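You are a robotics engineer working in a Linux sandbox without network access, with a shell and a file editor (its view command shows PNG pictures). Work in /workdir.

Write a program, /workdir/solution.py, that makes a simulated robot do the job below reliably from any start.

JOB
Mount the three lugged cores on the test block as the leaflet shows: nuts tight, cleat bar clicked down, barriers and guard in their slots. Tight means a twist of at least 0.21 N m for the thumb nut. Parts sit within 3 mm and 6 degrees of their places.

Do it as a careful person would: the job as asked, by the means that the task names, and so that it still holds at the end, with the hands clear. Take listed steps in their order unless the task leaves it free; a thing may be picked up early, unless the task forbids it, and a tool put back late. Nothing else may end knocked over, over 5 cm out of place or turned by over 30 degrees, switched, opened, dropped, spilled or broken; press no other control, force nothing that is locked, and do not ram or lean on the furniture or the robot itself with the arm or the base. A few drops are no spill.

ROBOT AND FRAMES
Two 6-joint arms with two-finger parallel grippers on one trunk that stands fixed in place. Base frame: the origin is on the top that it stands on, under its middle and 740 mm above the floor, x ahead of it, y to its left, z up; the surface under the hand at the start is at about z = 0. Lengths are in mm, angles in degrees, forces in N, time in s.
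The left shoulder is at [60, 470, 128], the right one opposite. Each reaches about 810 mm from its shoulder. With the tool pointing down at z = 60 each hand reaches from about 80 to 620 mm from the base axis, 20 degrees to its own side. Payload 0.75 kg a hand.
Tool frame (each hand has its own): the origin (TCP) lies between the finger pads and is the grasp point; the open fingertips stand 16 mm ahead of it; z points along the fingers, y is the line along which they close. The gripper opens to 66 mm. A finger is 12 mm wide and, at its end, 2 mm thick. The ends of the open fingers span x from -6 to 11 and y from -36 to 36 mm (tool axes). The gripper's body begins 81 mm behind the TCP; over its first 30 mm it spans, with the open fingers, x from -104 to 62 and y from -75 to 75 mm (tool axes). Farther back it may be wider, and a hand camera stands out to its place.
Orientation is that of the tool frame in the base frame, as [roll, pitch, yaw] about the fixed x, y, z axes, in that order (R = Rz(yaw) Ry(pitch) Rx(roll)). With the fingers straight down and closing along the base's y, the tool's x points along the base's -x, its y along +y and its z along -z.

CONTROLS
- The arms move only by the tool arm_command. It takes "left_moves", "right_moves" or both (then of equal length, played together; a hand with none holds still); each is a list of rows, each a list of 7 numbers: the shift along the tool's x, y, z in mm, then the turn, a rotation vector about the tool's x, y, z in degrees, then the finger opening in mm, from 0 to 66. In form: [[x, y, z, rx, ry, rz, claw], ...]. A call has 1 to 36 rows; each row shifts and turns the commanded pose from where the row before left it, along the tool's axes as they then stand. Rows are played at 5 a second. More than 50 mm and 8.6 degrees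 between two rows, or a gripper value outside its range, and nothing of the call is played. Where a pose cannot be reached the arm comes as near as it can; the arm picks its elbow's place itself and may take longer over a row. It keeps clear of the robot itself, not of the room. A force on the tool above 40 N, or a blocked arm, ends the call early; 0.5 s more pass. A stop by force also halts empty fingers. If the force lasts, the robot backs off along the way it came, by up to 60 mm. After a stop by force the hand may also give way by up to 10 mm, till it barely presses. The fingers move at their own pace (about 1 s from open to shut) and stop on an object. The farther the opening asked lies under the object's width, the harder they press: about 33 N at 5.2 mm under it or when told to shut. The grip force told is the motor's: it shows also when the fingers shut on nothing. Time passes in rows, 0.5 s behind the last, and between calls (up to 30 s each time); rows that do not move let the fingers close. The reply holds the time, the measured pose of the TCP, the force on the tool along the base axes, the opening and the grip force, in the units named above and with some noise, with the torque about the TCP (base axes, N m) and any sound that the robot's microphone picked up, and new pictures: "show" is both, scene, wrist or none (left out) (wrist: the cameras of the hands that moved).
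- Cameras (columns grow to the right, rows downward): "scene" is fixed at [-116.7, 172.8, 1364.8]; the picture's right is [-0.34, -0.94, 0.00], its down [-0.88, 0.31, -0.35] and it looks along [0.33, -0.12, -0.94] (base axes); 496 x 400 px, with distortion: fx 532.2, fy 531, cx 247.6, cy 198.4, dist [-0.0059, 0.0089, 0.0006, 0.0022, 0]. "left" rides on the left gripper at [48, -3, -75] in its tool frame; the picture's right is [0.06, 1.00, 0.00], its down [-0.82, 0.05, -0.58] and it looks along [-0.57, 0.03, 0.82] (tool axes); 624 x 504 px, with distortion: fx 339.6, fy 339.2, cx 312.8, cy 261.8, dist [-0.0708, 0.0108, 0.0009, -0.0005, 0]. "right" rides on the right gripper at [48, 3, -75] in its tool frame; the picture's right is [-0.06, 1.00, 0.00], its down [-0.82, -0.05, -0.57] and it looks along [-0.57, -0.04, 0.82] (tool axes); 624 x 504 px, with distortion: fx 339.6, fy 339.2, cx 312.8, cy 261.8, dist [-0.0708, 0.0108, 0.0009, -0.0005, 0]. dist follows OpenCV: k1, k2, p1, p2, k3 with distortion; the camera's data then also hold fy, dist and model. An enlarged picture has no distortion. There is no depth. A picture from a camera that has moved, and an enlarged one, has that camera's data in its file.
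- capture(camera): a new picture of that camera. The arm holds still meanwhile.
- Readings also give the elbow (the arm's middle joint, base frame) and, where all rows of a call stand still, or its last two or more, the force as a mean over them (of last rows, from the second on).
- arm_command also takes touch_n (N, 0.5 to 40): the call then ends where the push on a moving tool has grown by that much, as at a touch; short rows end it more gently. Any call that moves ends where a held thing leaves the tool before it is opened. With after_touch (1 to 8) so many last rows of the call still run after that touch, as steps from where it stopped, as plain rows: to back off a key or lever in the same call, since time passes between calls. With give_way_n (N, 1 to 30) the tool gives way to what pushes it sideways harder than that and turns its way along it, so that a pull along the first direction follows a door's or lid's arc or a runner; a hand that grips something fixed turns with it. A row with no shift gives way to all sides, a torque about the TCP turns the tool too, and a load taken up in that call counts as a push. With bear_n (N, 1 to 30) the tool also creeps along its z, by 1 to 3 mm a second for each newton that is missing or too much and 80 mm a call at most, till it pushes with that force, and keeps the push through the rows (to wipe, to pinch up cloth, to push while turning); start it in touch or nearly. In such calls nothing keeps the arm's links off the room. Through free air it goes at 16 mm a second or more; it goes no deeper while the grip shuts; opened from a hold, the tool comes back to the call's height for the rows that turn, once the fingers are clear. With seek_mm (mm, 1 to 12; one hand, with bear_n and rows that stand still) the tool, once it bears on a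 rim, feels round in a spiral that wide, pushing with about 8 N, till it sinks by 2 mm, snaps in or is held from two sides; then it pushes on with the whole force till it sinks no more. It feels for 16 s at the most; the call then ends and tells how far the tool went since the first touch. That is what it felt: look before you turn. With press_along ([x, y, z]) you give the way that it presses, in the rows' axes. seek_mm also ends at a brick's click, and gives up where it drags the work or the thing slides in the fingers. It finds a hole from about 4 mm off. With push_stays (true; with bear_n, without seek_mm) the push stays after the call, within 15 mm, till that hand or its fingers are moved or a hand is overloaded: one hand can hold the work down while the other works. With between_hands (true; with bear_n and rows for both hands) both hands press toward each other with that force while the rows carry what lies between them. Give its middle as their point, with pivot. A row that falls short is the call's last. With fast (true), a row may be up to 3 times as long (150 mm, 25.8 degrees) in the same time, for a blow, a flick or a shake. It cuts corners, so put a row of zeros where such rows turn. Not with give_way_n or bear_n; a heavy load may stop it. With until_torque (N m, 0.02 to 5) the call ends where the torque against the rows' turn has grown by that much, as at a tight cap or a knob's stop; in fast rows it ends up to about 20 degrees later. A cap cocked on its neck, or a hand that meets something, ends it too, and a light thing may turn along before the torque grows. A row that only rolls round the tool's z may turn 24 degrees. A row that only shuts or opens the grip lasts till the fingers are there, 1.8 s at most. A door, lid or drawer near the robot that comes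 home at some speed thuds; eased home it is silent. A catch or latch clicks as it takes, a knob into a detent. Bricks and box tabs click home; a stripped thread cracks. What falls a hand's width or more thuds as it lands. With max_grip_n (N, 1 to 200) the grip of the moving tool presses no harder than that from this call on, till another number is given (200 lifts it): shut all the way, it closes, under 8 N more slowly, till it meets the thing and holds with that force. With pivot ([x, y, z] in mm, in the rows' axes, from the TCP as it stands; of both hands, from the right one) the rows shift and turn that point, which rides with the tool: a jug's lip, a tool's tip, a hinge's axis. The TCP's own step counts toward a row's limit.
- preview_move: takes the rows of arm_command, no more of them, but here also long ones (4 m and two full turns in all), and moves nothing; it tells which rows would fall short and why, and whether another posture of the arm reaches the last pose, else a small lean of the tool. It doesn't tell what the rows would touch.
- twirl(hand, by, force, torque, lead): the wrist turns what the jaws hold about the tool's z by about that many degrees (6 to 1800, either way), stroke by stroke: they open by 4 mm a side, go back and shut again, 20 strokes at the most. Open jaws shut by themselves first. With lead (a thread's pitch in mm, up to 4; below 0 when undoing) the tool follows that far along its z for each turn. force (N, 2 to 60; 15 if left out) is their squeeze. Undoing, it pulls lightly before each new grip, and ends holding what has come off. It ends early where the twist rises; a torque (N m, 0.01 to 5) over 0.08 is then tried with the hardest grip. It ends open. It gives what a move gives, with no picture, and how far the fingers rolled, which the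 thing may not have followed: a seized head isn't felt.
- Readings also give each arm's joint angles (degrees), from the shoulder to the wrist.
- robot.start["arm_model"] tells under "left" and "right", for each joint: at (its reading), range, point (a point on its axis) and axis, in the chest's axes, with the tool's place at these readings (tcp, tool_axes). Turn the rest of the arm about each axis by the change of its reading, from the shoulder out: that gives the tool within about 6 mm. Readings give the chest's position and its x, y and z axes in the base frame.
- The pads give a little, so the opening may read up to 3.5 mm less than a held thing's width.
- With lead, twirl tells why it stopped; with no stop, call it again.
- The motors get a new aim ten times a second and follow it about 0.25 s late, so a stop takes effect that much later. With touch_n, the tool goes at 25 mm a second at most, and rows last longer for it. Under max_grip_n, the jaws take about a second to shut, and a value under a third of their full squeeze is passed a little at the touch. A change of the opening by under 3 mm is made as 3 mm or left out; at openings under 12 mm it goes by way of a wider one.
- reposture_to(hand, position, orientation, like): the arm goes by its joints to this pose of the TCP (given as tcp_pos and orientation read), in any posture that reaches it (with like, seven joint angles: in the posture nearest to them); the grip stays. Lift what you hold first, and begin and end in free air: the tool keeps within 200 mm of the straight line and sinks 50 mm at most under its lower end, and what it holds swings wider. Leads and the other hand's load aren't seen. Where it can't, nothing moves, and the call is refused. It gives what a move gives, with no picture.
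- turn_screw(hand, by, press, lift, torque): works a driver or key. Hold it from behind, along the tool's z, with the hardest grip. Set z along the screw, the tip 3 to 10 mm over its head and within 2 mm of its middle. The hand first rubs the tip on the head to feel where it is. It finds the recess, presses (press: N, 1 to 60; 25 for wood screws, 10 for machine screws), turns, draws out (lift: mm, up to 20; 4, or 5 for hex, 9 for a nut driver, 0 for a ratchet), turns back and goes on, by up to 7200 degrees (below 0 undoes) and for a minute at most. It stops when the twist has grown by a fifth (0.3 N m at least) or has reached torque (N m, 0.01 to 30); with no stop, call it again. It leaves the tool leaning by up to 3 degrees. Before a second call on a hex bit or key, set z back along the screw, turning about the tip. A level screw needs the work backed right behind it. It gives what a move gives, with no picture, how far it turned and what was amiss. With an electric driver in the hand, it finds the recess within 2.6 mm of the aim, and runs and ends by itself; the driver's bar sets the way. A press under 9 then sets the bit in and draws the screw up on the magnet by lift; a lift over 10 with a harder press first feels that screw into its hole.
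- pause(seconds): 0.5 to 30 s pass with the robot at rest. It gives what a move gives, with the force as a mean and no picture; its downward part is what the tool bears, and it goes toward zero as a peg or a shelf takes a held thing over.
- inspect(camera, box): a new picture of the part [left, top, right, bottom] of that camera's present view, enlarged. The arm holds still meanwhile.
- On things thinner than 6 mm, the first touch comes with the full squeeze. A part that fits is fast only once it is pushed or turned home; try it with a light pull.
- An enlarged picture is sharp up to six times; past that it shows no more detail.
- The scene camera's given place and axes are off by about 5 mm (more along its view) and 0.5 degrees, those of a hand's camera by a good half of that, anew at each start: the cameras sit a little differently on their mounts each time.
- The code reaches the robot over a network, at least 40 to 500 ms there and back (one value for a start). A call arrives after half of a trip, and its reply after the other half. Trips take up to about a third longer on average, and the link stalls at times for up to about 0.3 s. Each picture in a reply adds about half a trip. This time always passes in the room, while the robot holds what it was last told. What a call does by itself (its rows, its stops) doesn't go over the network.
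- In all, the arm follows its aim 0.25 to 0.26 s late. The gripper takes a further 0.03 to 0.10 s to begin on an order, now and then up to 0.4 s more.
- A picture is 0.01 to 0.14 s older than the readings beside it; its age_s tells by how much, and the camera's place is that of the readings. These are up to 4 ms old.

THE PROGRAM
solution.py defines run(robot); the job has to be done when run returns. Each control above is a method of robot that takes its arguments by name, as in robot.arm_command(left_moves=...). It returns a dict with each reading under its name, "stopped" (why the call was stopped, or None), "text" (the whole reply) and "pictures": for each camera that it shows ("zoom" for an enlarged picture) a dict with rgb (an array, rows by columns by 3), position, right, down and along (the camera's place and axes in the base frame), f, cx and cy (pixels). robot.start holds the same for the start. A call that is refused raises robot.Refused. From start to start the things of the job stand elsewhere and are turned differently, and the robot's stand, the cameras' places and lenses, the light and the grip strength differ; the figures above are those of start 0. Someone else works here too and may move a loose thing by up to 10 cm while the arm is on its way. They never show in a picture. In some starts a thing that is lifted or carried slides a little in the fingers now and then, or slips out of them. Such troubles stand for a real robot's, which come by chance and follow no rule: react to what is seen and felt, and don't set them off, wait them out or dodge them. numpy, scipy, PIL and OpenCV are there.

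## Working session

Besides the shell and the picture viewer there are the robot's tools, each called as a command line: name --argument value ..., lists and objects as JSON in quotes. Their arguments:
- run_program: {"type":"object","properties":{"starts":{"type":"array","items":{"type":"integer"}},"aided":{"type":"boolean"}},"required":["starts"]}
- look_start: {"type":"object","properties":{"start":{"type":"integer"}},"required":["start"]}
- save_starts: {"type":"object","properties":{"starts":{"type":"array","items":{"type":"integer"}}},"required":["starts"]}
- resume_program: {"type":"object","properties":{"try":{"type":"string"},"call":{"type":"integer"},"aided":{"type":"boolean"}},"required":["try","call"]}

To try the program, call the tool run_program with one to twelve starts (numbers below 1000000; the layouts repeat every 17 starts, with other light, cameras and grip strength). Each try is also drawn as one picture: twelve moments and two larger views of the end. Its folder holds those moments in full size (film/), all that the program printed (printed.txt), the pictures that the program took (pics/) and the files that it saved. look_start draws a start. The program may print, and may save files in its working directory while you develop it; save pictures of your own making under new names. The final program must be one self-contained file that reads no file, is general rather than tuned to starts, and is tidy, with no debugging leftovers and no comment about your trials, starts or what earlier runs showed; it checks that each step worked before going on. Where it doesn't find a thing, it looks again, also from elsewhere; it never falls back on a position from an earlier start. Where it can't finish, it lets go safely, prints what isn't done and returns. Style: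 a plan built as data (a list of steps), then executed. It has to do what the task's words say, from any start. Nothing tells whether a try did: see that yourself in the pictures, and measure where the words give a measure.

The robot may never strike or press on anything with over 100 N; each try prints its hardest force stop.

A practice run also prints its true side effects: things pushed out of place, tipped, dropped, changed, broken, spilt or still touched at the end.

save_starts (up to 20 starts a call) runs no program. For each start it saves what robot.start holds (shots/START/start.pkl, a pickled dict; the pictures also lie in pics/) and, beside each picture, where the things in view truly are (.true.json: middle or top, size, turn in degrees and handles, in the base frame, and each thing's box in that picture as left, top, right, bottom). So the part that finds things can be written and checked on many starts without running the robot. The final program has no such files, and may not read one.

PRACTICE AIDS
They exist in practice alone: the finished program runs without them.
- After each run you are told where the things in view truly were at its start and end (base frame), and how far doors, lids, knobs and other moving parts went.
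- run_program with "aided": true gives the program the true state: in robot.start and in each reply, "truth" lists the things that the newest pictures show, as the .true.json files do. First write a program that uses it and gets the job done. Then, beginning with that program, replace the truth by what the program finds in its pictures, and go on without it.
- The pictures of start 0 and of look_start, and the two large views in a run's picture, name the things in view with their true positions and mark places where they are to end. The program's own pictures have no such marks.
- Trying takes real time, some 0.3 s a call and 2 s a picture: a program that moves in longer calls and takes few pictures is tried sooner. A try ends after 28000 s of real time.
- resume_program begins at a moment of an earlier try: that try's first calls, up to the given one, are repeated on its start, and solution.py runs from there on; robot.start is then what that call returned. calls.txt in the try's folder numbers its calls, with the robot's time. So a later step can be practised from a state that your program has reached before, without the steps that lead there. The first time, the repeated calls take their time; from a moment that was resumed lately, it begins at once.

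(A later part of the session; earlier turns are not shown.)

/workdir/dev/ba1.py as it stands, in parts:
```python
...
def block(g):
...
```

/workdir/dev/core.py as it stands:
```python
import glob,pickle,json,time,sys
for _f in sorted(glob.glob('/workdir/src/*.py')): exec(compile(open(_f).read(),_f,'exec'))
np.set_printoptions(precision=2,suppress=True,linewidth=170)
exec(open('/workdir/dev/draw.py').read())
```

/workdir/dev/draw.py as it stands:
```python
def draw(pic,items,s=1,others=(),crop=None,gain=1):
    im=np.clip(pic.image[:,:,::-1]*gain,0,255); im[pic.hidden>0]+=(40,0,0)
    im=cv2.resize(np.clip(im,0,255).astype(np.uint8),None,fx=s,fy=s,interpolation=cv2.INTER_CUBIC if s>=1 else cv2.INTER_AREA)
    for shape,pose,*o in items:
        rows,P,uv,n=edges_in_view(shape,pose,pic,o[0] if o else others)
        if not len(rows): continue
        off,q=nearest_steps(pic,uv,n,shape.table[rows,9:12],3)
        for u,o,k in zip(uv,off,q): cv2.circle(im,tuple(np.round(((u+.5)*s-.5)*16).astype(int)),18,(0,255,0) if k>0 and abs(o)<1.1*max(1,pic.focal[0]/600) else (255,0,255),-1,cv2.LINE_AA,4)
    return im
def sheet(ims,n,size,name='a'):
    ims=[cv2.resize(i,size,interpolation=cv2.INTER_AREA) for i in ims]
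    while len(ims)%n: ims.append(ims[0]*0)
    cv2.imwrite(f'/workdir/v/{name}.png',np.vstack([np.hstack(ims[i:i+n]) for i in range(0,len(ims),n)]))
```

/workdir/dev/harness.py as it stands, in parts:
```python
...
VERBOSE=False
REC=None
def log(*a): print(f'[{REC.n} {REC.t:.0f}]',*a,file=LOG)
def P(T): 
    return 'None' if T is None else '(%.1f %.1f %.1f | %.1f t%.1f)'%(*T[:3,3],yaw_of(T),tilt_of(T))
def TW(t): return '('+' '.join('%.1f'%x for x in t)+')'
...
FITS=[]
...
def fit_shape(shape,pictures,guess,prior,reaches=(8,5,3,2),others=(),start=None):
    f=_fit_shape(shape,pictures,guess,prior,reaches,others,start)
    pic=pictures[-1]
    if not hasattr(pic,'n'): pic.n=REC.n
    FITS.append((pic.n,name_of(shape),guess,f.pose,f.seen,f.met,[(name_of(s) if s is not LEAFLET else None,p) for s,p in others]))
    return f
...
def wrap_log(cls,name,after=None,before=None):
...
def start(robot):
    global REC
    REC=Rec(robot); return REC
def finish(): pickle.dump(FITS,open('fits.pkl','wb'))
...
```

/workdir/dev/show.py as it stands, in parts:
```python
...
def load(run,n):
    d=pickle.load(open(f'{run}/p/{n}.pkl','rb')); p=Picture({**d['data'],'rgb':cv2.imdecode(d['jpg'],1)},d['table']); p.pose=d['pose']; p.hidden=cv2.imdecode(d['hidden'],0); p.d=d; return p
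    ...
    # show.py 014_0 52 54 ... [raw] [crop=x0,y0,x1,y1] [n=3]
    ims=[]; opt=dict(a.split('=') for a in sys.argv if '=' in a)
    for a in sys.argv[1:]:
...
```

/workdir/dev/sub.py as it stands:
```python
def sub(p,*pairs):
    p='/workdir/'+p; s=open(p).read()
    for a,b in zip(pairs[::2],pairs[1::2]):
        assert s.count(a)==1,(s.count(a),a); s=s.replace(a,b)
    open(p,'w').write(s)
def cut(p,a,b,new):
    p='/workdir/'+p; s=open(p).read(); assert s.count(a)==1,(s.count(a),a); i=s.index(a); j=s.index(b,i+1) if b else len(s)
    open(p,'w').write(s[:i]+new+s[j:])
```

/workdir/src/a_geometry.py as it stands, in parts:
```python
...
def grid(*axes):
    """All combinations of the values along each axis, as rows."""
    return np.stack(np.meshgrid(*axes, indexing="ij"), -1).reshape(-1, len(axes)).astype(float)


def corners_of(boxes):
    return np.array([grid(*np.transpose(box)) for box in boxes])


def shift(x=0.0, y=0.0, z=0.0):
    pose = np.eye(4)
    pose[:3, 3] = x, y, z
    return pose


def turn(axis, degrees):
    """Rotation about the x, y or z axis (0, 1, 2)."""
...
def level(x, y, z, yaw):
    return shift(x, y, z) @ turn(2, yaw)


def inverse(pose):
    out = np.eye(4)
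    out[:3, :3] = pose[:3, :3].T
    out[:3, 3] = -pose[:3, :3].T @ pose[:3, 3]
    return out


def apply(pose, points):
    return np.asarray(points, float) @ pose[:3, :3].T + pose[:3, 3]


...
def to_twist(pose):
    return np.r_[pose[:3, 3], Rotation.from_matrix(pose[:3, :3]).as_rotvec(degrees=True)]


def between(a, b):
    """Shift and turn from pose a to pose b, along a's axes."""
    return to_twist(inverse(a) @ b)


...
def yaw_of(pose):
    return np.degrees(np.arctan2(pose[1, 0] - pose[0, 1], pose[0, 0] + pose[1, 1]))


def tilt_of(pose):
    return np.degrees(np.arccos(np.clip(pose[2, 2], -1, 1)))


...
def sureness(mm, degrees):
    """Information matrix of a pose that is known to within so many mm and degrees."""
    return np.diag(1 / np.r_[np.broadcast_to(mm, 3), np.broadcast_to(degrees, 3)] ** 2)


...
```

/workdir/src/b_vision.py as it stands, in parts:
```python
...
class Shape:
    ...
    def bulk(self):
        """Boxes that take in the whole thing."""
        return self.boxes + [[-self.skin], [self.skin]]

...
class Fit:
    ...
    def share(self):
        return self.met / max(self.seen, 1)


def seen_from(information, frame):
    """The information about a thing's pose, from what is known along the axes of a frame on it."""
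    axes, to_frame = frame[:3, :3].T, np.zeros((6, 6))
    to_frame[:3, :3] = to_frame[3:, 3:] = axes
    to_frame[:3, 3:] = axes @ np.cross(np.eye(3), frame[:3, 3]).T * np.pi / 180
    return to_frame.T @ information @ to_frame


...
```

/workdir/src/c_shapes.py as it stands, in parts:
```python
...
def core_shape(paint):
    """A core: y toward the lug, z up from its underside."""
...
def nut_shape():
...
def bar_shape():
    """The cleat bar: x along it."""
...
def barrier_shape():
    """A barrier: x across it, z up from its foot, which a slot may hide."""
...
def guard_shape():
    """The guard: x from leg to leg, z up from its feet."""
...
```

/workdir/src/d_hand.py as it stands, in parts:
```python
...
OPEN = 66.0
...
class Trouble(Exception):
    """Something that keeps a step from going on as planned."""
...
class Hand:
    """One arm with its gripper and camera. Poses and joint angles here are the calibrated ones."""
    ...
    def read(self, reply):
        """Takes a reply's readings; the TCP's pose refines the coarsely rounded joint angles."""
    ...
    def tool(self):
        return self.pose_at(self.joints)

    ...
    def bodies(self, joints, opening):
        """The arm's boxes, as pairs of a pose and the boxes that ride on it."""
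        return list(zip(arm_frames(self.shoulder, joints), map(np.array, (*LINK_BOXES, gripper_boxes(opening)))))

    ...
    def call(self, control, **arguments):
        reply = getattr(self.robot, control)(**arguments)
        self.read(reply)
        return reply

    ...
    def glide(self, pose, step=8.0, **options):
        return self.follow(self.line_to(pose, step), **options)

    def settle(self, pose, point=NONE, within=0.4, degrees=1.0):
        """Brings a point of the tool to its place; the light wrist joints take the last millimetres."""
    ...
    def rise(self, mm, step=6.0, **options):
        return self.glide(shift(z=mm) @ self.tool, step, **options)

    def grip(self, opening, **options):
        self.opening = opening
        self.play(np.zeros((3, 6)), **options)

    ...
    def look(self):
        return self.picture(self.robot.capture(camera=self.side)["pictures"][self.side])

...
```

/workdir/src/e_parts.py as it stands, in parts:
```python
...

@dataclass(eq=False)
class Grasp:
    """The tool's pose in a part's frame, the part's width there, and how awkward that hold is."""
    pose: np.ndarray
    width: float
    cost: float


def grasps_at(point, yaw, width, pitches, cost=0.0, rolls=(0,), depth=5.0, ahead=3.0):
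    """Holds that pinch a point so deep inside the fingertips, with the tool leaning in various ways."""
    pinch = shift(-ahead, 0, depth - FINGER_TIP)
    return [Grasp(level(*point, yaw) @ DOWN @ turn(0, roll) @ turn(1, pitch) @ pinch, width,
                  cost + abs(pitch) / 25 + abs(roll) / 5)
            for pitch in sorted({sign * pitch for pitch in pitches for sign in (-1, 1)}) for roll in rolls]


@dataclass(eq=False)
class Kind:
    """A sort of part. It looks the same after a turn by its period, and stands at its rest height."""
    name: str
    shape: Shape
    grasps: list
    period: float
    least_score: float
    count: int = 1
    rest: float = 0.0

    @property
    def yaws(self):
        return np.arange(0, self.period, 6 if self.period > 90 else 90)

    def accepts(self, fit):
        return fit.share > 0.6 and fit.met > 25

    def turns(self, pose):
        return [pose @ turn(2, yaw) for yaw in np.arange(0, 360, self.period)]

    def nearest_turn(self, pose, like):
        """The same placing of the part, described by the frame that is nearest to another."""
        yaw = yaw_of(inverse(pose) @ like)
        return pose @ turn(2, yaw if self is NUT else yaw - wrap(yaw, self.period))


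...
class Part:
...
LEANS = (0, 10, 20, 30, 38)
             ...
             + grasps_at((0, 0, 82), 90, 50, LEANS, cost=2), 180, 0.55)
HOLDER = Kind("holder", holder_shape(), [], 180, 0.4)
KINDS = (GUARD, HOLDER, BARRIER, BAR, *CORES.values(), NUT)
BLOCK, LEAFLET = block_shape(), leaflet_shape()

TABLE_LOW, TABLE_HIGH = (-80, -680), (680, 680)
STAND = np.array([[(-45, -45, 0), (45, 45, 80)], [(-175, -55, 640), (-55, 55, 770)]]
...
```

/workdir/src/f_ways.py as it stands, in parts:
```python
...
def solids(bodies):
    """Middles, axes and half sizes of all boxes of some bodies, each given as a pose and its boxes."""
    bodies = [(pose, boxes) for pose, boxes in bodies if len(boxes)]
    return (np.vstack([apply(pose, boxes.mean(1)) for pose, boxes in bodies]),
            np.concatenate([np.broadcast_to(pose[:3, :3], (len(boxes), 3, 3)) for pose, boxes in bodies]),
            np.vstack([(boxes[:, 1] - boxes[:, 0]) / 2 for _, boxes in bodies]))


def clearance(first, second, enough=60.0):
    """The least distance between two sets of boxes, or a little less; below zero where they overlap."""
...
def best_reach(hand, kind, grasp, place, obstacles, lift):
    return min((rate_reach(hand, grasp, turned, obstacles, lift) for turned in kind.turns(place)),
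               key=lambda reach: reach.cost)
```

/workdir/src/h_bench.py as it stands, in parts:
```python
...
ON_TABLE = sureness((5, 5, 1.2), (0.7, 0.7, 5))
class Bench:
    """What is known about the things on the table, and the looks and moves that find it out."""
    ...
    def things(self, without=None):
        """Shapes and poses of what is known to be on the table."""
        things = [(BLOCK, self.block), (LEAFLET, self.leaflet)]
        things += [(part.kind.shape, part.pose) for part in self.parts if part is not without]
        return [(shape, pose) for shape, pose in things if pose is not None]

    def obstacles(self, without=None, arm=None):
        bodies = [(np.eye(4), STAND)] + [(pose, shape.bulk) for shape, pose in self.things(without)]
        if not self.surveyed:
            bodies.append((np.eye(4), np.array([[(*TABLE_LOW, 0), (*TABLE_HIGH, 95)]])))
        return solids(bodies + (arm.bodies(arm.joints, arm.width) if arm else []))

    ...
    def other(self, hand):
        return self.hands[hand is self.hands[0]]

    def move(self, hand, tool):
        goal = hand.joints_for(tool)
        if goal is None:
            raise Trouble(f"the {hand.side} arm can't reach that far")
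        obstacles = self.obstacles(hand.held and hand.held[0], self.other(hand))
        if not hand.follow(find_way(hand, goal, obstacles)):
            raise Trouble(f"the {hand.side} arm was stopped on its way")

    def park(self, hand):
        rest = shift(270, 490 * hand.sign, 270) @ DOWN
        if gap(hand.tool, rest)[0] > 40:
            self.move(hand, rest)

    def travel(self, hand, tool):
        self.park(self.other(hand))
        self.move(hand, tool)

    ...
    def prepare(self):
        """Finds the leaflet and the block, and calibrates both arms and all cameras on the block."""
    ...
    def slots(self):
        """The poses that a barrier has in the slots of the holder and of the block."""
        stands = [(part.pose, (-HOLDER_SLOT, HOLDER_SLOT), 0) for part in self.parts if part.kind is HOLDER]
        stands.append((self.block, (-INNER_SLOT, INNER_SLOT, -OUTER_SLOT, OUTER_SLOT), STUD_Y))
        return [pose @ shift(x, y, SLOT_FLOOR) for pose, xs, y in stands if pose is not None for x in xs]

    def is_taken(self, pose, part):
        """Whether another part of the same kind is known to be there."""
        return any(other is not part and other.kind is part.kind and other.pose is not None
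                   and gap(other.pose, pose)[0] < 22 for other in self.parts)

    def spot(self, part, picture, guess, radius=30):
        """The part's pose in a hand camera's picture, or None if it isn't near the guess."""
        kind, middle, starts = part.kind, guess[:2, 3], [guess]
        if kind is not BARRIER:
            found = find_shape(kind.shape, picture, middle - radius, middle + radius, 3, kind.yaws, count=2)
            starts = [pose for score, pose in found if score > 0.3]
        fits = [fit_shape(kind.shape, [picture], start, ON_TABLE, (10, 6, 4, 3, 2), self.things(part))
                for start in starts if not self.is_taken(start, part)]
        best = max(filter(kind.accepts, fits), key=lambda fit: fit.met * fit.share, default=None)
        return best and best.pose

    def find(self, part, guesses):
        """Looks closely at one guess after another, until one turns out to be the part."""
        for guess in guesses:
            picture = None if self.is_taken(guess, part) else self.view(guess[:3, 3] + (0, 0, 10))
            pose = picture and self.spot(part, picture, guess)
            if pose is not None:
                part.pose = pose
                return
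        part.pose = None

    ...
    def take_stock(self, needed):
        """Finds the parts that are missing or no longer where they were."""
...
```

```bash
cd /workdir; cat > src/i_routes.py <<'E'
# --------------------------------------------------------------------------------------- routes

LIFT = 55.0
RELAY_COST = 1.6


@dataclass
class Leg:
    """One carry of a part by one hand."""
    hand: Hand
    grasp: Grasp
    pick: Reach
    drop: Reach
    last: bool = True

    @property
    def cost(self):
        return self.grasp.cost + self.pick.cost + self.drop.cost


def reaches_at(part, place, holds, obstacles):
    """For each hand and grasp that can get at the part at a place, how it does so."""
    rated = {(hand, grasp): best_reach(hand, part.kind, grasp, place, obstacles, LIFT) for hand, grasp in holds}
    return {hold: reach for hold, reach in rated.items() if reach.cost < np.inf}


def likeliest(reaches, count=5):
    """The best few holds of each hand."""
    ranked = sorted(reaches, key=lambda hold: hold[1].cost + reaches[hold].cost)
    return [hold for i, hold in enumerate(ranked) if sum(other[0] is hold[0] for other in ranked[:i]) < count]


def cheapest(picks, drops):
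    return min((Leg(*hold, picks[hold], drops[hold]) for hold in picks if hold in drops),
               key=lambda leg: leg.cost, default=None)


def free_places(bench, part, obstacles):
    """Where a part can be put down for a while: a barrier in a slot, anything else on the table."""
    if part.kind is BARRIER:
        return [slot for slot in bench.slots() if not bench.is_taken(slot, None, BARRIER)]
    yaws = np.arange(0, part.kind.period, 30)
    places = [level(x, y, 0, yaw) for x, y, yaw in grid(np.arange(130, 470, 40), np.arange(-400, 401, 40), yaws)]
    corners = corners_of(part.kind.shape.bulk)
    return [place for place in places if apply(place, corners)[..., 0].max() < 485
            and clearance(solids([(place, part.kind.shape.bulk)]), obstacles, 20) > 14]


def next_leg(bench, part, place):
    """The first carry on the best route to a place, or with no place given, to any free one."""
    obstacles, holds = bench.obstacles(part), list(itertools.product(bench.hands, part.kind.grasps))
    picks = reaches_at(part, part.pose, holds, obstacles)
    drops = {} if place is None else reaches_at(part, place, holds, obstacles)
    best = cheapest(picks, drops)
    least = best.cost if best else np.inf
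    firsts, seconds = likeliest(picks), likeliest(drops)
    floor = sum(min((hold[1].cost + reaches[hold].cost for hold in reaches), default=0) for reaches in (picks, drops))
    if least > floor + RELAY_COST + 0.5:
        keep_clear = bench.obstacles(part, also=[(bench.block, WORK_ROOM)])
        for spot in free_places(bench, part, keep_clear):
            rest = RELAY_COST + gap(spot, part.pose)[0] / 2000
            if place is not None:
                second = cheapest(reaches_at(part, spot, seconds, obstacles), drops)
                rest += second.cost if second else np.inf
            first = cheapest(picks, reaches_at(part, spot, firsts, obstacles)) if rest < least else None
            if first and first.cost + rest < least:
                best, least, first.last = first, first.cost + rest, False
    if best is None:
        raise Trouble(f"neither hand can bring the {part.kind.name} there")
    return best


E
cat > src/j_handling.py <<'E'
# ------------------------------------------------------------------------------------- handling

IN_FINGERS = sureness((3, 0.6, 3), (1.5, 5, 1.5))
NEAR_BLOCK = sureness(0.8, 0.2)


def misplacement(kind, pose, place):
    """By how many mm the part's middle, and by how many degrees the part, is off a place."""
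    pose = kind.nearest_turn(pose, place)
    return np.linalg.norm(apply(pose, kind.middle) - apply(place, kind.middle)), gap(pose, place)[1]


class Carry:
    """Takes a part along one leg of its route."""

    def __init__(self, bench, part, leg):
        self.bench, self.part, self.kind = bench, part, part.kind
        self.leg, self.hand, self.grasp = leg, leg.hand, leg.grasp
        self.place = leg.drop.place
        self.on_block = inverse(bench.block) @ self.place
        self.is_fitting = abs(self.on_block[0, 3]) < 130 and abs(self.on_block[1, 3]) < 95

    # Picking up

    def pick_up(self):
        hand, place = self.hand, self.leg.pick.place
        hand.opening = OPEN
        self.bench.travel(hand, shift(z=LIFT) @ place @ self.grasp.pose)
        place = self.sight_part(place, (12, 8, 5, 3, 2))
        hand.glide(shift(z=24) @ place @ self.grasp.pose)
        place = self.sight_part(place, (6, 4, 3, 2))
        hand.opening = self.leg.pick.opening
        hand.glide(shift(z=self.kind.clear) @ place @ self.grasp.pose, 5)
        hand.settle(shift(z=self.kind.clear) @ place @ self.grasp.pose, within=0.7, degrees=1.5)
        if not hand.lower_to((place @ self.grasp.pose)[2, 3]):
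            raise Trouble(f"the fingers met something on the way to the {self.kind.name}")
        hand.grip(0)
        if not -4.5 < hand.width - self.grasp.width < 2.5:
            raise Trouble(f"the fingers didn't close on the {self.kind.name}")
        hold = inverse(hand.tool) @ place
        hold[1, 3] = inverse(self.grasp.pose)[1, 3]
        hand.held, self.part.pose = (self.part, hold), None
        if not (hand.rise(self.kind.entry + 4, 4) and hand.rise(LIFT - self.kind.entry - 4)):
            raise Trouble(f"the {self.kind.name} didn't come up")
        self.sight_hold(hand.look())

    def sight_part(self, place, reaches):
        """Where the part lies, as seen from just above; if it has moved, the route is given up."""
        part, picture = self.part, self.hand.look()
        fit = fit_shape(self.kind.shape, [picture], place, ON_TABLE, reaches, self.bench.things(part))
        part.pose = fit.pose if self.kind.accepts(fit) else self.bench.spot(part, picture, place, 60)
        if part.pose is None or max(misplacement(self.kind, part.pose, place)) > 12:
            raise Trouble(f"the {self.kind.name} is no longer where it was")
        seen = self.kind.nearest_turn(part.pose, place)
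        return seen if tilt_of(seen) > 3 else level(*seen[:3, 3], yaw_of(seen))

    def sight_hold(self, picture):
        """Measures how the part sits in the fingers now."""
        hand = self.hand
        guess, prior = hand.tool @ hand.held[1], seen_from(IN_FINGERS, inverse(hand.held[1]))
        fit = fit_shape(self.kind.shape, [picture], guess, prior, (12, 8, 5, 3, 2), self.bench.things(self.part))
        if fit.share < 0.4:
            raise Trouble(f"the {self.kind.name} isn't in the fingers as it should be")
        hand.held = self.part, inverse(hand.tool) @ fit.pose

    # Putting down

    def sight_both(self):
        """Measures the hold, and the place as this hand's camera sees it."""
        picture = self.hand.look()
        self.sight_hold(picture)
        if self.is_fitting:
            others = self.bench.things(self.part)[1:] + [(self.kind.shape, self.pose)]
            fit = fit_shape(BLOCK, [picture], self.bench.block, NEAR_BLOCK, (6, 4, 3, 2), others)
            if fit.share > 0.45 and fit.met > 30:
                self.place = fit.pose @ self.on_block

    @property
    def pose(self):
        return self.hand.tool @ self.hand.held[1]

    def tool_at(self, height):
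        """The tool's pose that has the part so high above its place."""
        return shift(z=height) @ self.place @ inverse(self.hand.held[1])

    def line_up(self, entry):
        """Brings the part to just above the height at which it meets the block or the table."""
        hand = self.hand
        for height in (entry + 14, entry + 4):
            self.sight_both()
            hand.glide(self.tool_at(height), 5)
        self.sight_both()
        hand.settle(self.tool_at(entry + 4), apply(hand.held[1], self.kind.lead), degrees=self.kind.yaw_play)

    def set_down(self):
        hand, entry = self.hand, self.kind.entry if self.place[2, 3] > 5 else 0
        self.bench.travel(hand, self.tool_at(LIFT))
        for _ in range(4):
            self.line_up(entry)
            hand.lower_to(self.tool_at(-0.5)[2, 3])
            self.sight_both()
            mm, degrees = misplacement(self.kind, self.pose, self.place)
            if mm < 2.5 and degrees < 4:
                return
            hand.rise(entry + 25, 4)
        raise Trouble(f"the {self.kind.name} doesn't go into its place")

    def let_go(self):
        self.part.pose, self.hand.held = self.pose, None
        self.hand.grip(self.leg.drop.opening)
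        self.hand.rise(LIFT)


E
cat > src/k_job.py <<'E'
# ------------------------------------------------------------------------------------------ job

@dataclass
class Step:
    """One of the leaflet's steps: a kind of part and its place on the block."""
    name: str
    kind: Kind
    place: np.ndarray


PLAN = ([Step(f"{paint} core on its stud", CORES[paint], shift(x, STUD_Y - LUG_HOLE, SEAT_Z))
         for paint, x in PHASES.items()]
        + [Step(f"thumb nut tight on the {paint} core", NUT, shift(x, STUD_Y, SEAT_Z + LUG_THICKNESS))
           for paint, x in PHASES.items()]
        + [Step("cleat bar clicked down", BAR, shift(0, SADDLE_Y, SADDLE_TOP))]
        + [Step(f"barrier beside the {paint} core", BARRIER, shift(x, STUD_Y, SLOT_FLOOR))
           for paint, x in (("red", -INNER_SLOT), ("blue", INNER_SLOT))]
        + [Step("guard in its slots", GUARD, shift(0, STUD_Y, SLOT_FLOOR))])
E
python3 - <<'E'
exec(open('/workdir/dev/sub.py').read())
cut('src/e_parts.py','@dataclass(eq=False)\nclass Kind','    @property\n    def yaws','''@dataclass(eq=False)
class Kind:
    """A sort of part.

    period: it looks the same after this turn. least_score: of a colour match worth a closer look.
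    entry: how far above its place it meets the block. lead: its point that has to go in first.
    yaw_play: how exactly it has to be turned for that. clear: how far above a grasp the fingertips
    are clear of it. lookalikes: poses relative to it that a colour match may take for it.
    """
    name: str
    shape: Shape
    grasps: list
    period: float
    least_score: float
    count: int = 1
    entry: float = 0.0
    lead: tuple = (0, 0, 0)
    yaw_play: float = 1.0
    clear: float = 16.0
    lookalikes: tuple = ()

    @property
    def middle(self):
        return (self.shape.bulk.min((0, 1)) + self.shape.bulk.max((0, 1))) / 2

''')
cut('src/e_parts.py','LEANS = ','HOLDER = Kind','''LEANS = (0, 8, 14, 20, 27, 34, 38)
CORES = {paint: Kind(f"{paint} core", core_shape(paint),
                     grasps_at((0, -2, 9), 90, 18, LEANS, rolls=(0, -15, 15))
                     + grasps_at((0, -2, 9), -90, 18, LEANS, cost=2.5, rolls=(0, -15, 15)),
                     360, 0.55, entry=18, lead=(0, 40, 0), yaw_play=0.6, lookalikes=(level(0, -64.5, 0, 180),))
         for paint in PHASES}
NUT = Kind("thumb nut", nut_shape(), grasps_at((0, 0, 12), 0, 29, (*LEANS, 41), ahead=1),
           15, 0.55, count=3, yaw_play=5)
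BAR = Kind("cleat bar", bar_shape(), grasps_at((0, 0, 18.5), 0, 16, LEANS, depth=4)
           + grasps_at((0, 0, 18.5), 90, 44, LEANS, cost=2, depth=4), 180, 0.6, entry=12, yaw_play=0.6, clear=13)
BARRIER = Kind("barrier", barrier_shape(), grasps_at((0, 0, 50), 90, 4, LEANS), 180, 0.3, count=2, entry=14, clear=18)
GUARD = Kind("guard", guard_shape(), grasps_at((0, 0, 82), 0, 16, LEANS)
             + grasps_at((0, 0, 82), 90, 50, LEANS, cost=2), 180, 0.55, entry=14, yaw_play=0.3, clear=20)
''')
sub('src/e_parts.py','TABLE_LOW, TABLE_HIGH =','WORK_ROOM = np.array([[(-135, -100, 0), (135, 100, 120)]], float)\nTABLE_LOW, TABLE_HIGH =')
sub('src/h_bench.py','def obstacles(self, without=None, arm=None):','def obstacles(self, without=None, also=()):',
"bodies + (arm.bodies(arm.joints, arm.width) if arm else [])","[*bodies, *also]",
"        obstacles = self.obstacles(hand.held and hand.held[0], self.other(hand))\n","        other = self.other(hand)\n        obstacles = self.obstacles(also=other.bodies(other.joints, other.width))\n",
'''    def is_taken(self, pose, part):
        """Whether another part of the same kind is known to be there."""
        return any(other is not part and other.kind is part.kind and''','''    def is_taken(self, pose, part, kind):
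        """Whether another part of that kind is known to be there."""
        return any(other is not part and other.kind is kind and''',
'self.is_taken(start, part)','self.is_taken(start, part, kind)','self.is_taken(guess, part)','self.is_taken(guess, part, part.kind)',
"starts = [pose for score, pose in found if score > 0.3]","starts = [pose @ alike for score, pose in found if score > 0.3 for alike in (np.eye(4), *kind.lookalikes)]")
sub('src/d_hand.py','''    def grip(self''','''    def lower_to(self, z, **options):
        return self.rise(z - self.tool[2, 3], 3, **options)

    def grip(self''')
E
cat >> dev/harness.py <<'E'
wrap_log(Carry,'pick_up',before=lambda c: log('PICK',c.kind.name,c.hand.side,'grasp',TW(to_twist(c.grasp.pose)),'cost %.1f %.1f %.1f'%(c.grasp.cost,c.leg.pick.cost,c.leg.drop.cost),'open',c.leg.pick.opening,c.leg.drop.opening,P(c.leg.pick.place),'->',P(c.place),'' if c.leg.last else 'RELAY'))
wrap_log(Carry,'sight_part',lambda r,c,place,reaches: log(' part',TW(between(place,FITS[-1][3])),FITS[-1][5],FITS[-1][4]))
wrap_log(Carry,'sight_hold',lambda r,c,p: log(' hold',TW(to_twist(c.hand.held[1]@c.grasp.pose)),FITS[-1][5],FITS[-1][4],'w',c.hand.width))
wrap_log(Carry,'sight_both',lambda r,c: log('   block',TW(between(c.bench.block,FITS[-1][3])) if c.is_fitting else '',FITS[-1][5],FITS[-1][4],'part off',TW(between(c.place,c.pose))))
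wrap_log(Hand,'settle',lambda r,h,pose,point=NONE,**k: log(' settled',TW(apply(h.tool,point)-apply(pose,point)),TW(between(pose,h.tool)[3:])))
wrap_log(Hand,'lower_to',lambda r,h,z,**k: log(' lowered %.1f'%(h.tool[2,3]-z),r,'F',h.reply[h.side+'_ft_force']))
def save_state(b,name):
    hs=b.hands; rb=b.robot
    st=dict(hands=[{k:v for k,v in h.__dict__.items() if k not in('robot','held','reply')} for h in hs],held=[h.held and (b.parts.index(h.held[0]),h.held[1]) for h in hs],bench={k:v for k,v in b.__dict__.items() if k not in('robot','hands','parts')},parts=[{k:v for k,v in p.__dict__.items() if k!='kind'} for p in b.parts],n=REC.n)
    pickle.dump(st,open(f'state_{name}.pkl','wb')); log('STATE',name)
def load_state(robot,path):
    st=pickle.load(open(glob.glob('/workdir/runs/'+path)[0],'rb')); b=Bench.__new__(Bench); b.__dict__.update(st['bench']); b.robot=robot; b.hands=[]
    b.parts=[Part(k) for k in KINDS for _ in range(k.count)]
    for p,d in zip(b.parts,st['parts']): p.__dict__.update(d)
    for d,held in zip(st['hands'],st['held']):
        h=Hand.__new__(Hand); h.__dict__.update(d); h.robot=robot; h.held=held and (b.parts[held[0]],held[1]); b.hands.append(h)
    REC.n=st['n']; return b
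E
cat > solution.py <<'E'
exec(open('/workdir/dev/harness.py').read())
def bring(b,part,place):
    while True:
        leg=next_leg(b,part,place); c=Carry(b,part,leg); c.pick_up(); c.set_down(); c.let_go()
        if leg.last: return
def run(robot):
    robot=start(robot)
    try:
        b=Bench(robot)
        b.prepare(); b.take_stock(GUARD); save_state(b,'a')
        for step in PLAN[:3]:
            part=[p for p in b.parts if p.kind is step.kind][0]
            bring(b,part,b.block@step.place); part.mounted=True
        for h in b.hands: b.park(h)
        save_state(b,'b')
    except Trouble as e: log('END',e)
    finally: finish()
E
```

```text
(no output)
```

run_program --starts '[1,2]'

```text
start 1: the program ran to its end; ended at 413 s after 186 calls; force stops 0; side effects: none; picture: runs/016_start1/film.png
truly, at the start (base frame, mm): lugged core middle [102.0, 179.0, 9.0], turned -82.0 degrees; lugged core middle [292.0, 276.0, 9.0], turned -86.0 degrees; lugged core middle [121.0, 293.0, 9.0], turned -63.0 degrees; phase barrier middle [278.0, -183.0, 42.0], turned -88.0 degrees; phase barrier middle [279.0, -243.0, 42.0], turned -88.0 degrees; terminal guard middle [423.0, 463.0, 47.0], turned 59.0 degrees; thumb nut middle [467.0, 117.0, 9.0], turned -100.0 degrees; thumb nut middle [427.0, -89.0, 9.0], turned 95.0 degrees; thumb nut middle [201.0, -169.0, 9.0], turned 95.0 degrees; cleat bar middle [461.0, -264.0, 12.0], turned 173.0 degrees; slotted plywood holder middle [278.0, -213.0, 13.0], turned -88.0 degrees; leaflet middle [620.0, 109.0, 133.0], turned -89.0 degrees
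truly, at the end (base frame, mm): lugged core middle [257.0, 51.0, 41.0], turned -90.0 degrees; lugged core middle [258.0, -25.0, 41.0], turned -90.0 degrees; lugged core middle [256.0, 125.0, 41.0], turned -90.0 degrees; phase barrier middle [278.0, -183.0, 42.0], turned -88.0 degrees; phase barrier middle [279.0, -243.0, 42.0], turned -88.0 degrees; terminal guard middle [423.0, 463.0, 47.0], turned 59.0 degrees; thumb nut middle [467.0, 117.0, 9.0], turned -100.0 degrees; thumb nut middle [427.0, -89.0, 9.0], turned 95.0 degrees; thumb nut middle [201.0, -169.0, 9.0], turned 95.0 degrees; cleat bar middle [461.0, -264.0, 12.0], turned 173.0 degrees; slotted plywood holder middle [278.0, -213.0, 13.0], turned -88.0 degrees

start 2: the program ran to its end; ended at 318 s after 168 calls; force stops 0; side effects: none; picture: runs/016_start2/film.png
truly, at the start (base frame, mm): lugged core middle [127.0, 154.0, 9.0], turned -88.0 degrees; lugged core middle [375.0, 256.0, 9.0], turned -90.0 degrees; lugged core middle [330.0, 444.0, 9.0], turned -110.0 degrees; phase barrier middle [346.0, -190.0, 42.0], turned -92.0 degrees; phase barrier middle [343.0, -250.0, 42.0], turned -92.0 degrees; terminal guard middle [588.0, 395.0, 47.0], turned -141.0 degrees; thumb nut middle [315.0, -120.0, 9.0], turned 155.0 degrees; thumb nut middle [302.0, -317.0, 9.0], turned -147.0 degrees; thumb nut middle [230.0, -318.0, 9.0], turned 112.0 degrees; cleat bar middle [444.0, -233.0, 12.0], turned 94.0 degrees; slotted plywood holder middle [345.0, -220.0, 13.0], turned -92.0 degrees; leaflet middle [670.0, 36.0, 133.0], turned -89.0 degrees
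truly, at the end (base frame, mm): lugged core middle [308.0, 50.0, 41.0], turned -90.0 degrees; lugged core middle [307.0, -26.0, 41.0], turned -90.0 degrees; lugged core middle [307.0, 124.0, 41.0], turned -90.0 degrees; phase barrier middle [346.0, -190.0, 42.0], turned -92.0 degrees; phase barrier middle [343.0, -250.0, 42.0], turned -92.0 degrees; terminal guard middle [588.0, 395.0, 47.0], turned -141.0 degrees; thumb nut middle [315.0, -120.0, 9.0], turned 155.0 degrees; thumb nut middle [302.0, -317.0, 9.0], turned -147.0 degrees; thumb nut middle [230.0, -318.0, 9.0], turned 112.0 degrees; cleat bar middle [444.0, -233.0, 12.0], turned 94.0 degrees; slotted plywood holder middle [345.0, -220.0, 13.0], turned -92.0 degrees
```

```bash
cd /workdir; sed -n '/STATE a/,$p' runs/016_start1/log.txt | cut -c1-170 | head -c 4500; cd dev; python3 show.py 016_1 $(grep -A0 " hold" ../runs/016_start1/log.txt | head -5 | sed 's/\[\([0-9]*\) .*/\1/' | sed -n '1p;2p;5p')
```

```text
[87 245] STATE a
[87 245] PICK red core left grasp (0.0 2.5 19.5 123.1 -123.1 8.6) cost 0.3 0.1 0.1 open 40 40 (118.8 291.6 -1.4 | -63.0 t0.6) -> (254.8 123.9 32.0 | -89.9 t0.0) 
[90 257]  part (-0.2 1.1 0.3 -0.2 0.1 -0.1) 95 96
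[92 259]  part (-0.2 -0.3 0.8 0.1 0.0 -0.0) 89 90
[93 261]  settled (0.4 0.4 0.7) (0.4 0.0 -0.1)
[94 264]  lowered 0.1 True F [-1.3, -2.0, 3.9]
[98 270]  hold (0.7 0.0 -0.4 0.2 -0.6 0.0) 78 78 w 17.0
[100 274]  hold (1.4 -0.1 -1.4 0.3 -0.1 0.1) 70 78 w 17.0
[100 274]    block (-0.2 -0.0 0.1 0.1 0.0 0.0) 141 146 part off (-0.8 -0.9 50.7 -1.0 0.7 -0.3)
[102 277]  hold (1.6 -0.1 -1.6 -0.0 -0.1 -0.0) 70 76 w 17.0
[102 277]    block (-0.3 0.7 0.1 0.1 0.0 0.1) 116 125 part off (-1.2 0.2 31.9 -0.3 0.3 -0.1)
[104 279]  hold (1.8 -0.1 -1.9 -0.2 -0.2 -0.0) 67 76 w 17.0
[104 279]    block (-0.4 0.7 0.4 0.1 0.0 0.1) 103 111 part off (-0.1 0.5 22.6 -0.0 0.5 -0.1)
[112 289]  settled (-0.3 -0.5 0.3) (0.3 0.1 -0.1)
[113 292]  lowered 1.4 True F [2.5, -1.0, 9.6]
[114 292]  hold (1.4 -0.1 -1.3 -0.1 -0.5 -0.0) 59 67 w 17.0
[114 292]    block (-0.6 0.7 0.2 0.2 0.1 0.1) 110 113 part off (-0.5 -0.8 0.5 0.0 -0.4 0.2)
[116 297] PICK yellow core left grasp (0.0 4.6 18.3 116.4 -116.4 20.5) cost 0.8 0.3 0.1 open 40 40 (100.2 178.2 -0.9 | -81.2 t0.6) -> (254.9 48.9 32.0 | -89.9 t0.0) 
[118 301]  part (-0.8 0.8 0.1 -0.3 0.1 -0.3) 116 116
[120 304]  part (0.0 -0.2 0.1 0.1 -0.0 0.0) 99 100
[122 307]  settled (-0.6 -0.2 0.1) (0.2 0.4 -0.1)
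[123 309]  lowered 0.2 True F [1.0, -1.2, 3.6]
[127 315]  hold (-1.4 0.1 -1.9 0.5 -0.7 0.5) 74 80 w 17.0
[129 320]  hold (-0.6 0.1 -2.6 0.6 -0.6 0.4) 73 79 w 17.0
[129 320]    block (-0.3 0.1 0.4 0.1 0.1 0.0) 194 216 part off (-0.0 0.6 51.7 -0.6 0.0 0.5)
[131 323]  hold (-0.7 0.1 -2.8 0.7 -0.4 0.4) 73 79 w 17.0
[131 323]    block (-0.3 0.5 0.6 0.2 0.1 0.1) 180 202 part off (0.1 -0.7 32.2 -0.6 0.2 0.1)
[133 325]  hold (-0.4 0.0 -3.1 0.4 -0.2 0.3) 74 79 w 17.0
[133 325]    block (-0.3 0.4 0.4 0.1 0.1 0.1) 165 172 part off (-0.2 -0.7 19.3 -0.3 0.5 -0.2)
[137 331]  settled (-0.0 -0.1 -1.4) (0.5 -0.2 -0.1)
[138 333]  lowered 2.7 True F [0.6, -2.4, 4.2]
[139 333]  hold (-0.7 0.0 -2.8 0.3 -0.5 0.3) 65 72 w 17.0
[139 333]    block (-0.4 0.7 0.7 0.2 0.1 0.1) 145 150 part off (-0.6 -0.1 1.5 0.7 -0.5 0.2)
[141 338] PICK blue core left grasp (0.0 1.0 20.0 -127.3 127.3 0.0) cost 0.0 0.0 0.1 open 40 40 (290.4 274.4 -0.7 | -85.9 t0.5) -> (255.1 -26.1 32.0 | -89.9 t0.0) 
[143 344]  part (-1.0 0.2 0.4 -0.1 0.1 -0.1) 91 91
[145 346]  part (-0.1 -0.2 1.2 0.1 0.1 0.0) 87 88
[146 348]  settled (-0.0 -0.1 0.1) (-0.1 -0.0 -0.5)
[147 350]  lowered 0.9 True F [1.4, 0.1, 3.2]
[151 356]  hold (0.2 -0.1 -0.1 0.4 -0.5 0.7) 66 76 w 17.0
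[153 363]  hold (0.3 -0.0 -0.2 0.7 -0.5 0.7) 58 76 w 17.0
[153 363]    block (-0.2 0.0 0.2 0.0 0.1 0.0) 157 160 part off (-0.5 2.6 48.6 0.3 0.4 0.4)
[155 365]  hold (0.2 0.0 -0.3 0.7 -0.4 0.6) 56 76 w 17.0
[155 365]    block (-0.4 0.3 0.2 0.0 0.0 0.0) 123 131 part off (0.1 0.9 31.7 0.1 0.3 0.0)
[157 367]  hold (0.4 -0.1 -0.6 -0.2 -0.2 0.4) 56 76 w 17.0
[157 367]    block (-0.7 0.9 0.3 0.1 0.1 -0.0) 107 111 part off (-0.5 -1.0 21.3 -0.4 1.0 0.2)
[165 378]  settled (0.3 0.5 0.2) (0.1 0.3 -0.1)
[166 381]  lowered 3.5 True F [0.0, 0.4, 3.7]
[167 381]  hold (0.4 -0.1 -0.7 -0.4 -0.1 0.4) 52 63 w 17.0
[167 381]    block (-0.4 0.3 0.3 0.2 -0.0 0.0) 108 114 part off (0.4 0.0 3.0 -0.6 -0.3 0.3)
[169 384]  hold (-0.3 -0.0 0.2 0.1 0.2 0.4) 61 76 w 17.0
[169 384]    block (-0.2 0.0 -0.2 0.0 0.1 -0.0) 127 138 part off (0.2 0.8 43.0 -0.8 -0.7 0.4)
[171 387]  hold (0.2 0.0 -0.3 0.7 -0.1 0.4) 55 76 w 17.0
[171 387]    block (-0.3 0.4 0.2 0.0 0.0 0.0) 122 128 part off (0.0 -0.7 34.9 0.3 -0.8 0.4)
[173 389]  hold (0.5 -0.1 -0.8 0.2 0.1 0.3) 59 76 w 17.0
[173 389]    block (-0.2 0.3 -0.1 0.1 -0.0 0.0) 106 108 part off (-0.3 -1.5 21.2 -0.2 0.7 -0.0)
[181 399]  settled (1.7 -0.0 1.8) (0.3 0.0 -0.2)
[182 402]  lowered 1.8 True F [-0.5, 3.1, 4.3]
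[183 402]  hold (0.4 -0.1 -0.6 -0.3 -0.3 0.3) 52 65 w 17.0
[183 402]    block (-0.4 0.4 0.2 0.1 -0.0 0.0) 104 112 part off (-0.1 0.2 0.8 0.4 0.1 0.3)
[186 413] STATE bTraceback (most recent call last):
  File "/workdir/dev/show.py", line 12, in <module>
    p=load(run,int(a)); best={}
               ~~~^^^
ValueError: invalid literal for int() with base 10: '--'
```

View /workdir/v/a.png

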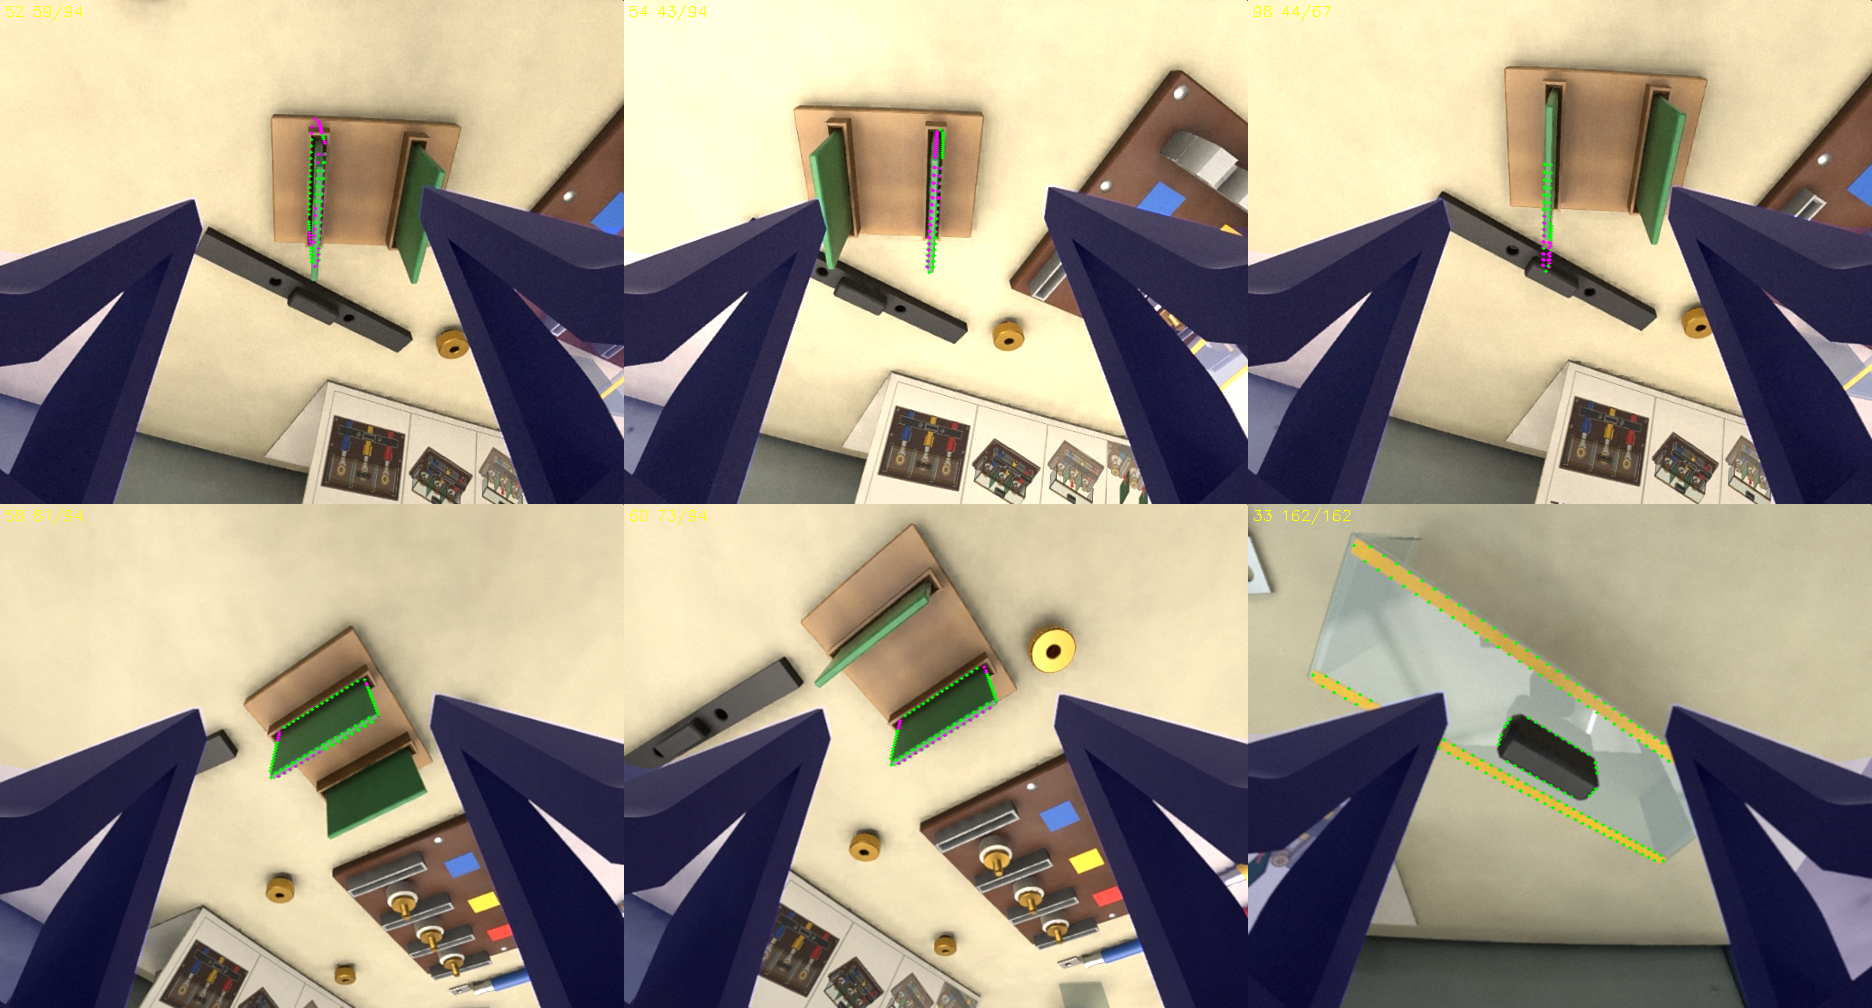

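```bash
cd /workdir/dev; sed -i "s|^    ims=\[\]; opt=|    import os; os.system('rm -f /workdir/v/a.png'); ims=[]; opt=|" show.py; python3 show.py 016_1 98 104 114 157 n=2 s=1.4 crop=130,0,500,420
```

```text
(no output)
```

View /workdir/v/a.png

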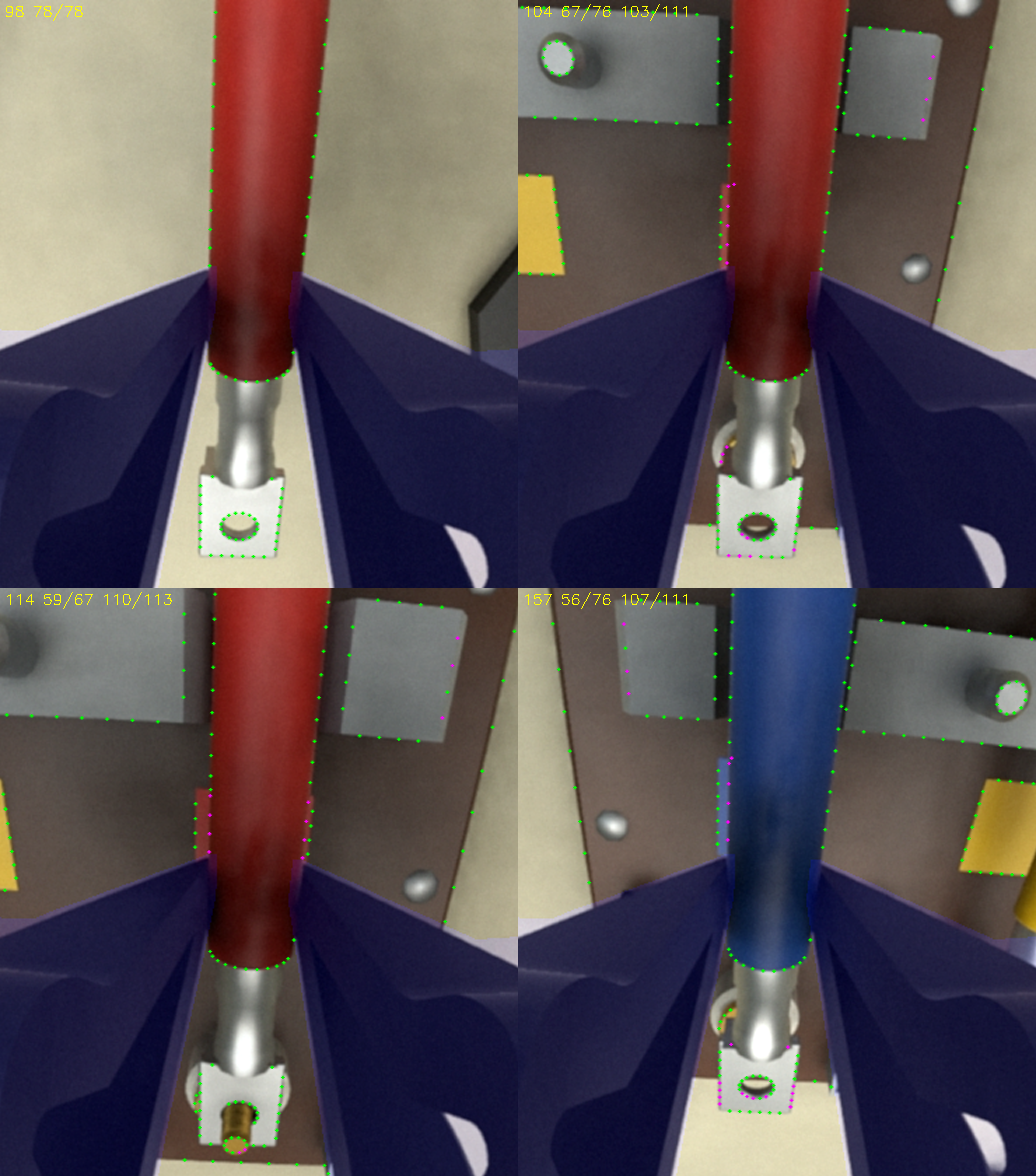

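```bash
cd /workdir; python3 - <<'E'
exec(open('/workdir/dev/sub.py').read())
cut('src/j_handling.py','    def sight_hold','    # Putting down','''    def sight_hold(self, picture, sure=IN_FINGERS, tolerance=0.8):
        """Checks how the part sits in the fingers; a shift of more than so many pixels is taken over."""
        hand, guess = self.hand, self.pose
        prior = seen_from(sure, inverse(hand.held[1]))
        fit = fit_shape(self.kind.shape, [picture], guess, prior, (12, 8, 5, 3, 2), self.bench.things(self.part))
        if fit.share < 0.4:
            raise Trouble(f"the {self.kind.name} isn't in the fingers as it should be")
        if fit.pixels_from(guess) > tolerance:
            hand.held = self.part, inverse(hand.tool) @ fit.pose

''')
sub('src/j_handling.py','self.sight_hold(hand.look())','self.sight_hold(hand.look(), JUST_GRIPPED, 0)','IN_FINGERS = ','JUST_GRIPPED = sureness((0.8, 0.5, 0.6), (1.2, 2, 1.2))\nIN_FINGERS = ')
sub('src/b_vision.py','''        return self.met / max(self.seen, 1)
''','''        return self.met / max(self.seen, 1)

    def pixels_from(self, pose):
        """About how many pixels the edges lie from where another pose has them."""
        twist = between(pose, self.pose)
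        return 0.8 * np.sqrt(twist @ self.information @ twist / max(self.met, 1))
''')
sub('dev/harness.py',"lambda r,c,p: log(' hold',TW(to_twist(c.hand.held[1]@c.grasp.pose)),","lambda r,c,p,*a: log(' hold',TW(to_twist(c.hand.held[1]@c.grasp.pose)),'px %.1f'%LASTFIT[0].pixels_from(FITS[-1][2]),",
"    pic=pictures[-1]\n","    pic=pictures[-1]; LASTFIT[0]=f\n","FITS=[]\n","FITS=[]; LASTFIT=[None]\n")
E
cat >> dev/harness.py <<'E'
MOVES=[]
_follow=Hand.follow
def follow(self,path,**o):
    q0,s0=self.joints,self.slack; r=_follow(self,path,**o)
    if len(path): MOVES.append((REC.n,self.side,q0,s0,np.array(path),self.joints,self.slack,r,sys._getframe(1).f_code.co_name,sys._getframe(2).f_code.co_name,self.reply[self.side+'_ft_force']))
    return r
Hand.follow=follow
def finish(): pickle.dump(FITS,open('fits.pkl','wb')); pickle.dump(MOVES,open('moves.pkl','wb'))
E
cat > solution.py <<'E'
exec(open('/workdir/dev/harness.py').read())
def run(robot):
    global VERBOSE
    robot=start(robot)
    try:
        b=load_state(robot,'016_start1/state_b.pkl')
        part=[p for p in b.parts if p.kind is NUT][0]
        leg=next_leg(b,part,b.block@PLAN[3].place@shift(z=10)); c=Carry(b,part,leg); c.pick_up()
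        h=c.hand; b.travel(h,c.tool_at(LIFT)); c.line_up(0); save_state(b,'c'); VERBOSE=True
        h.lower_to(c.tool_at(-0.5)[2,3]); c.sight_both()
        for i in range(3):
            q=h.joints; r=h.call('twirl',hand=h.side,by=[90,360,1800][i],lead=1.25,torque=0.3); log(TW(h.joints-q),P(h.tool)); h.look()
    except Trouble as e: log('END',e)
    finally: finish()
E
tail -2 runs/016_start1/calls.txt | cut -c1-200
```

```text
185 407.5 s arm_command
186 413.3 s arm_command
```

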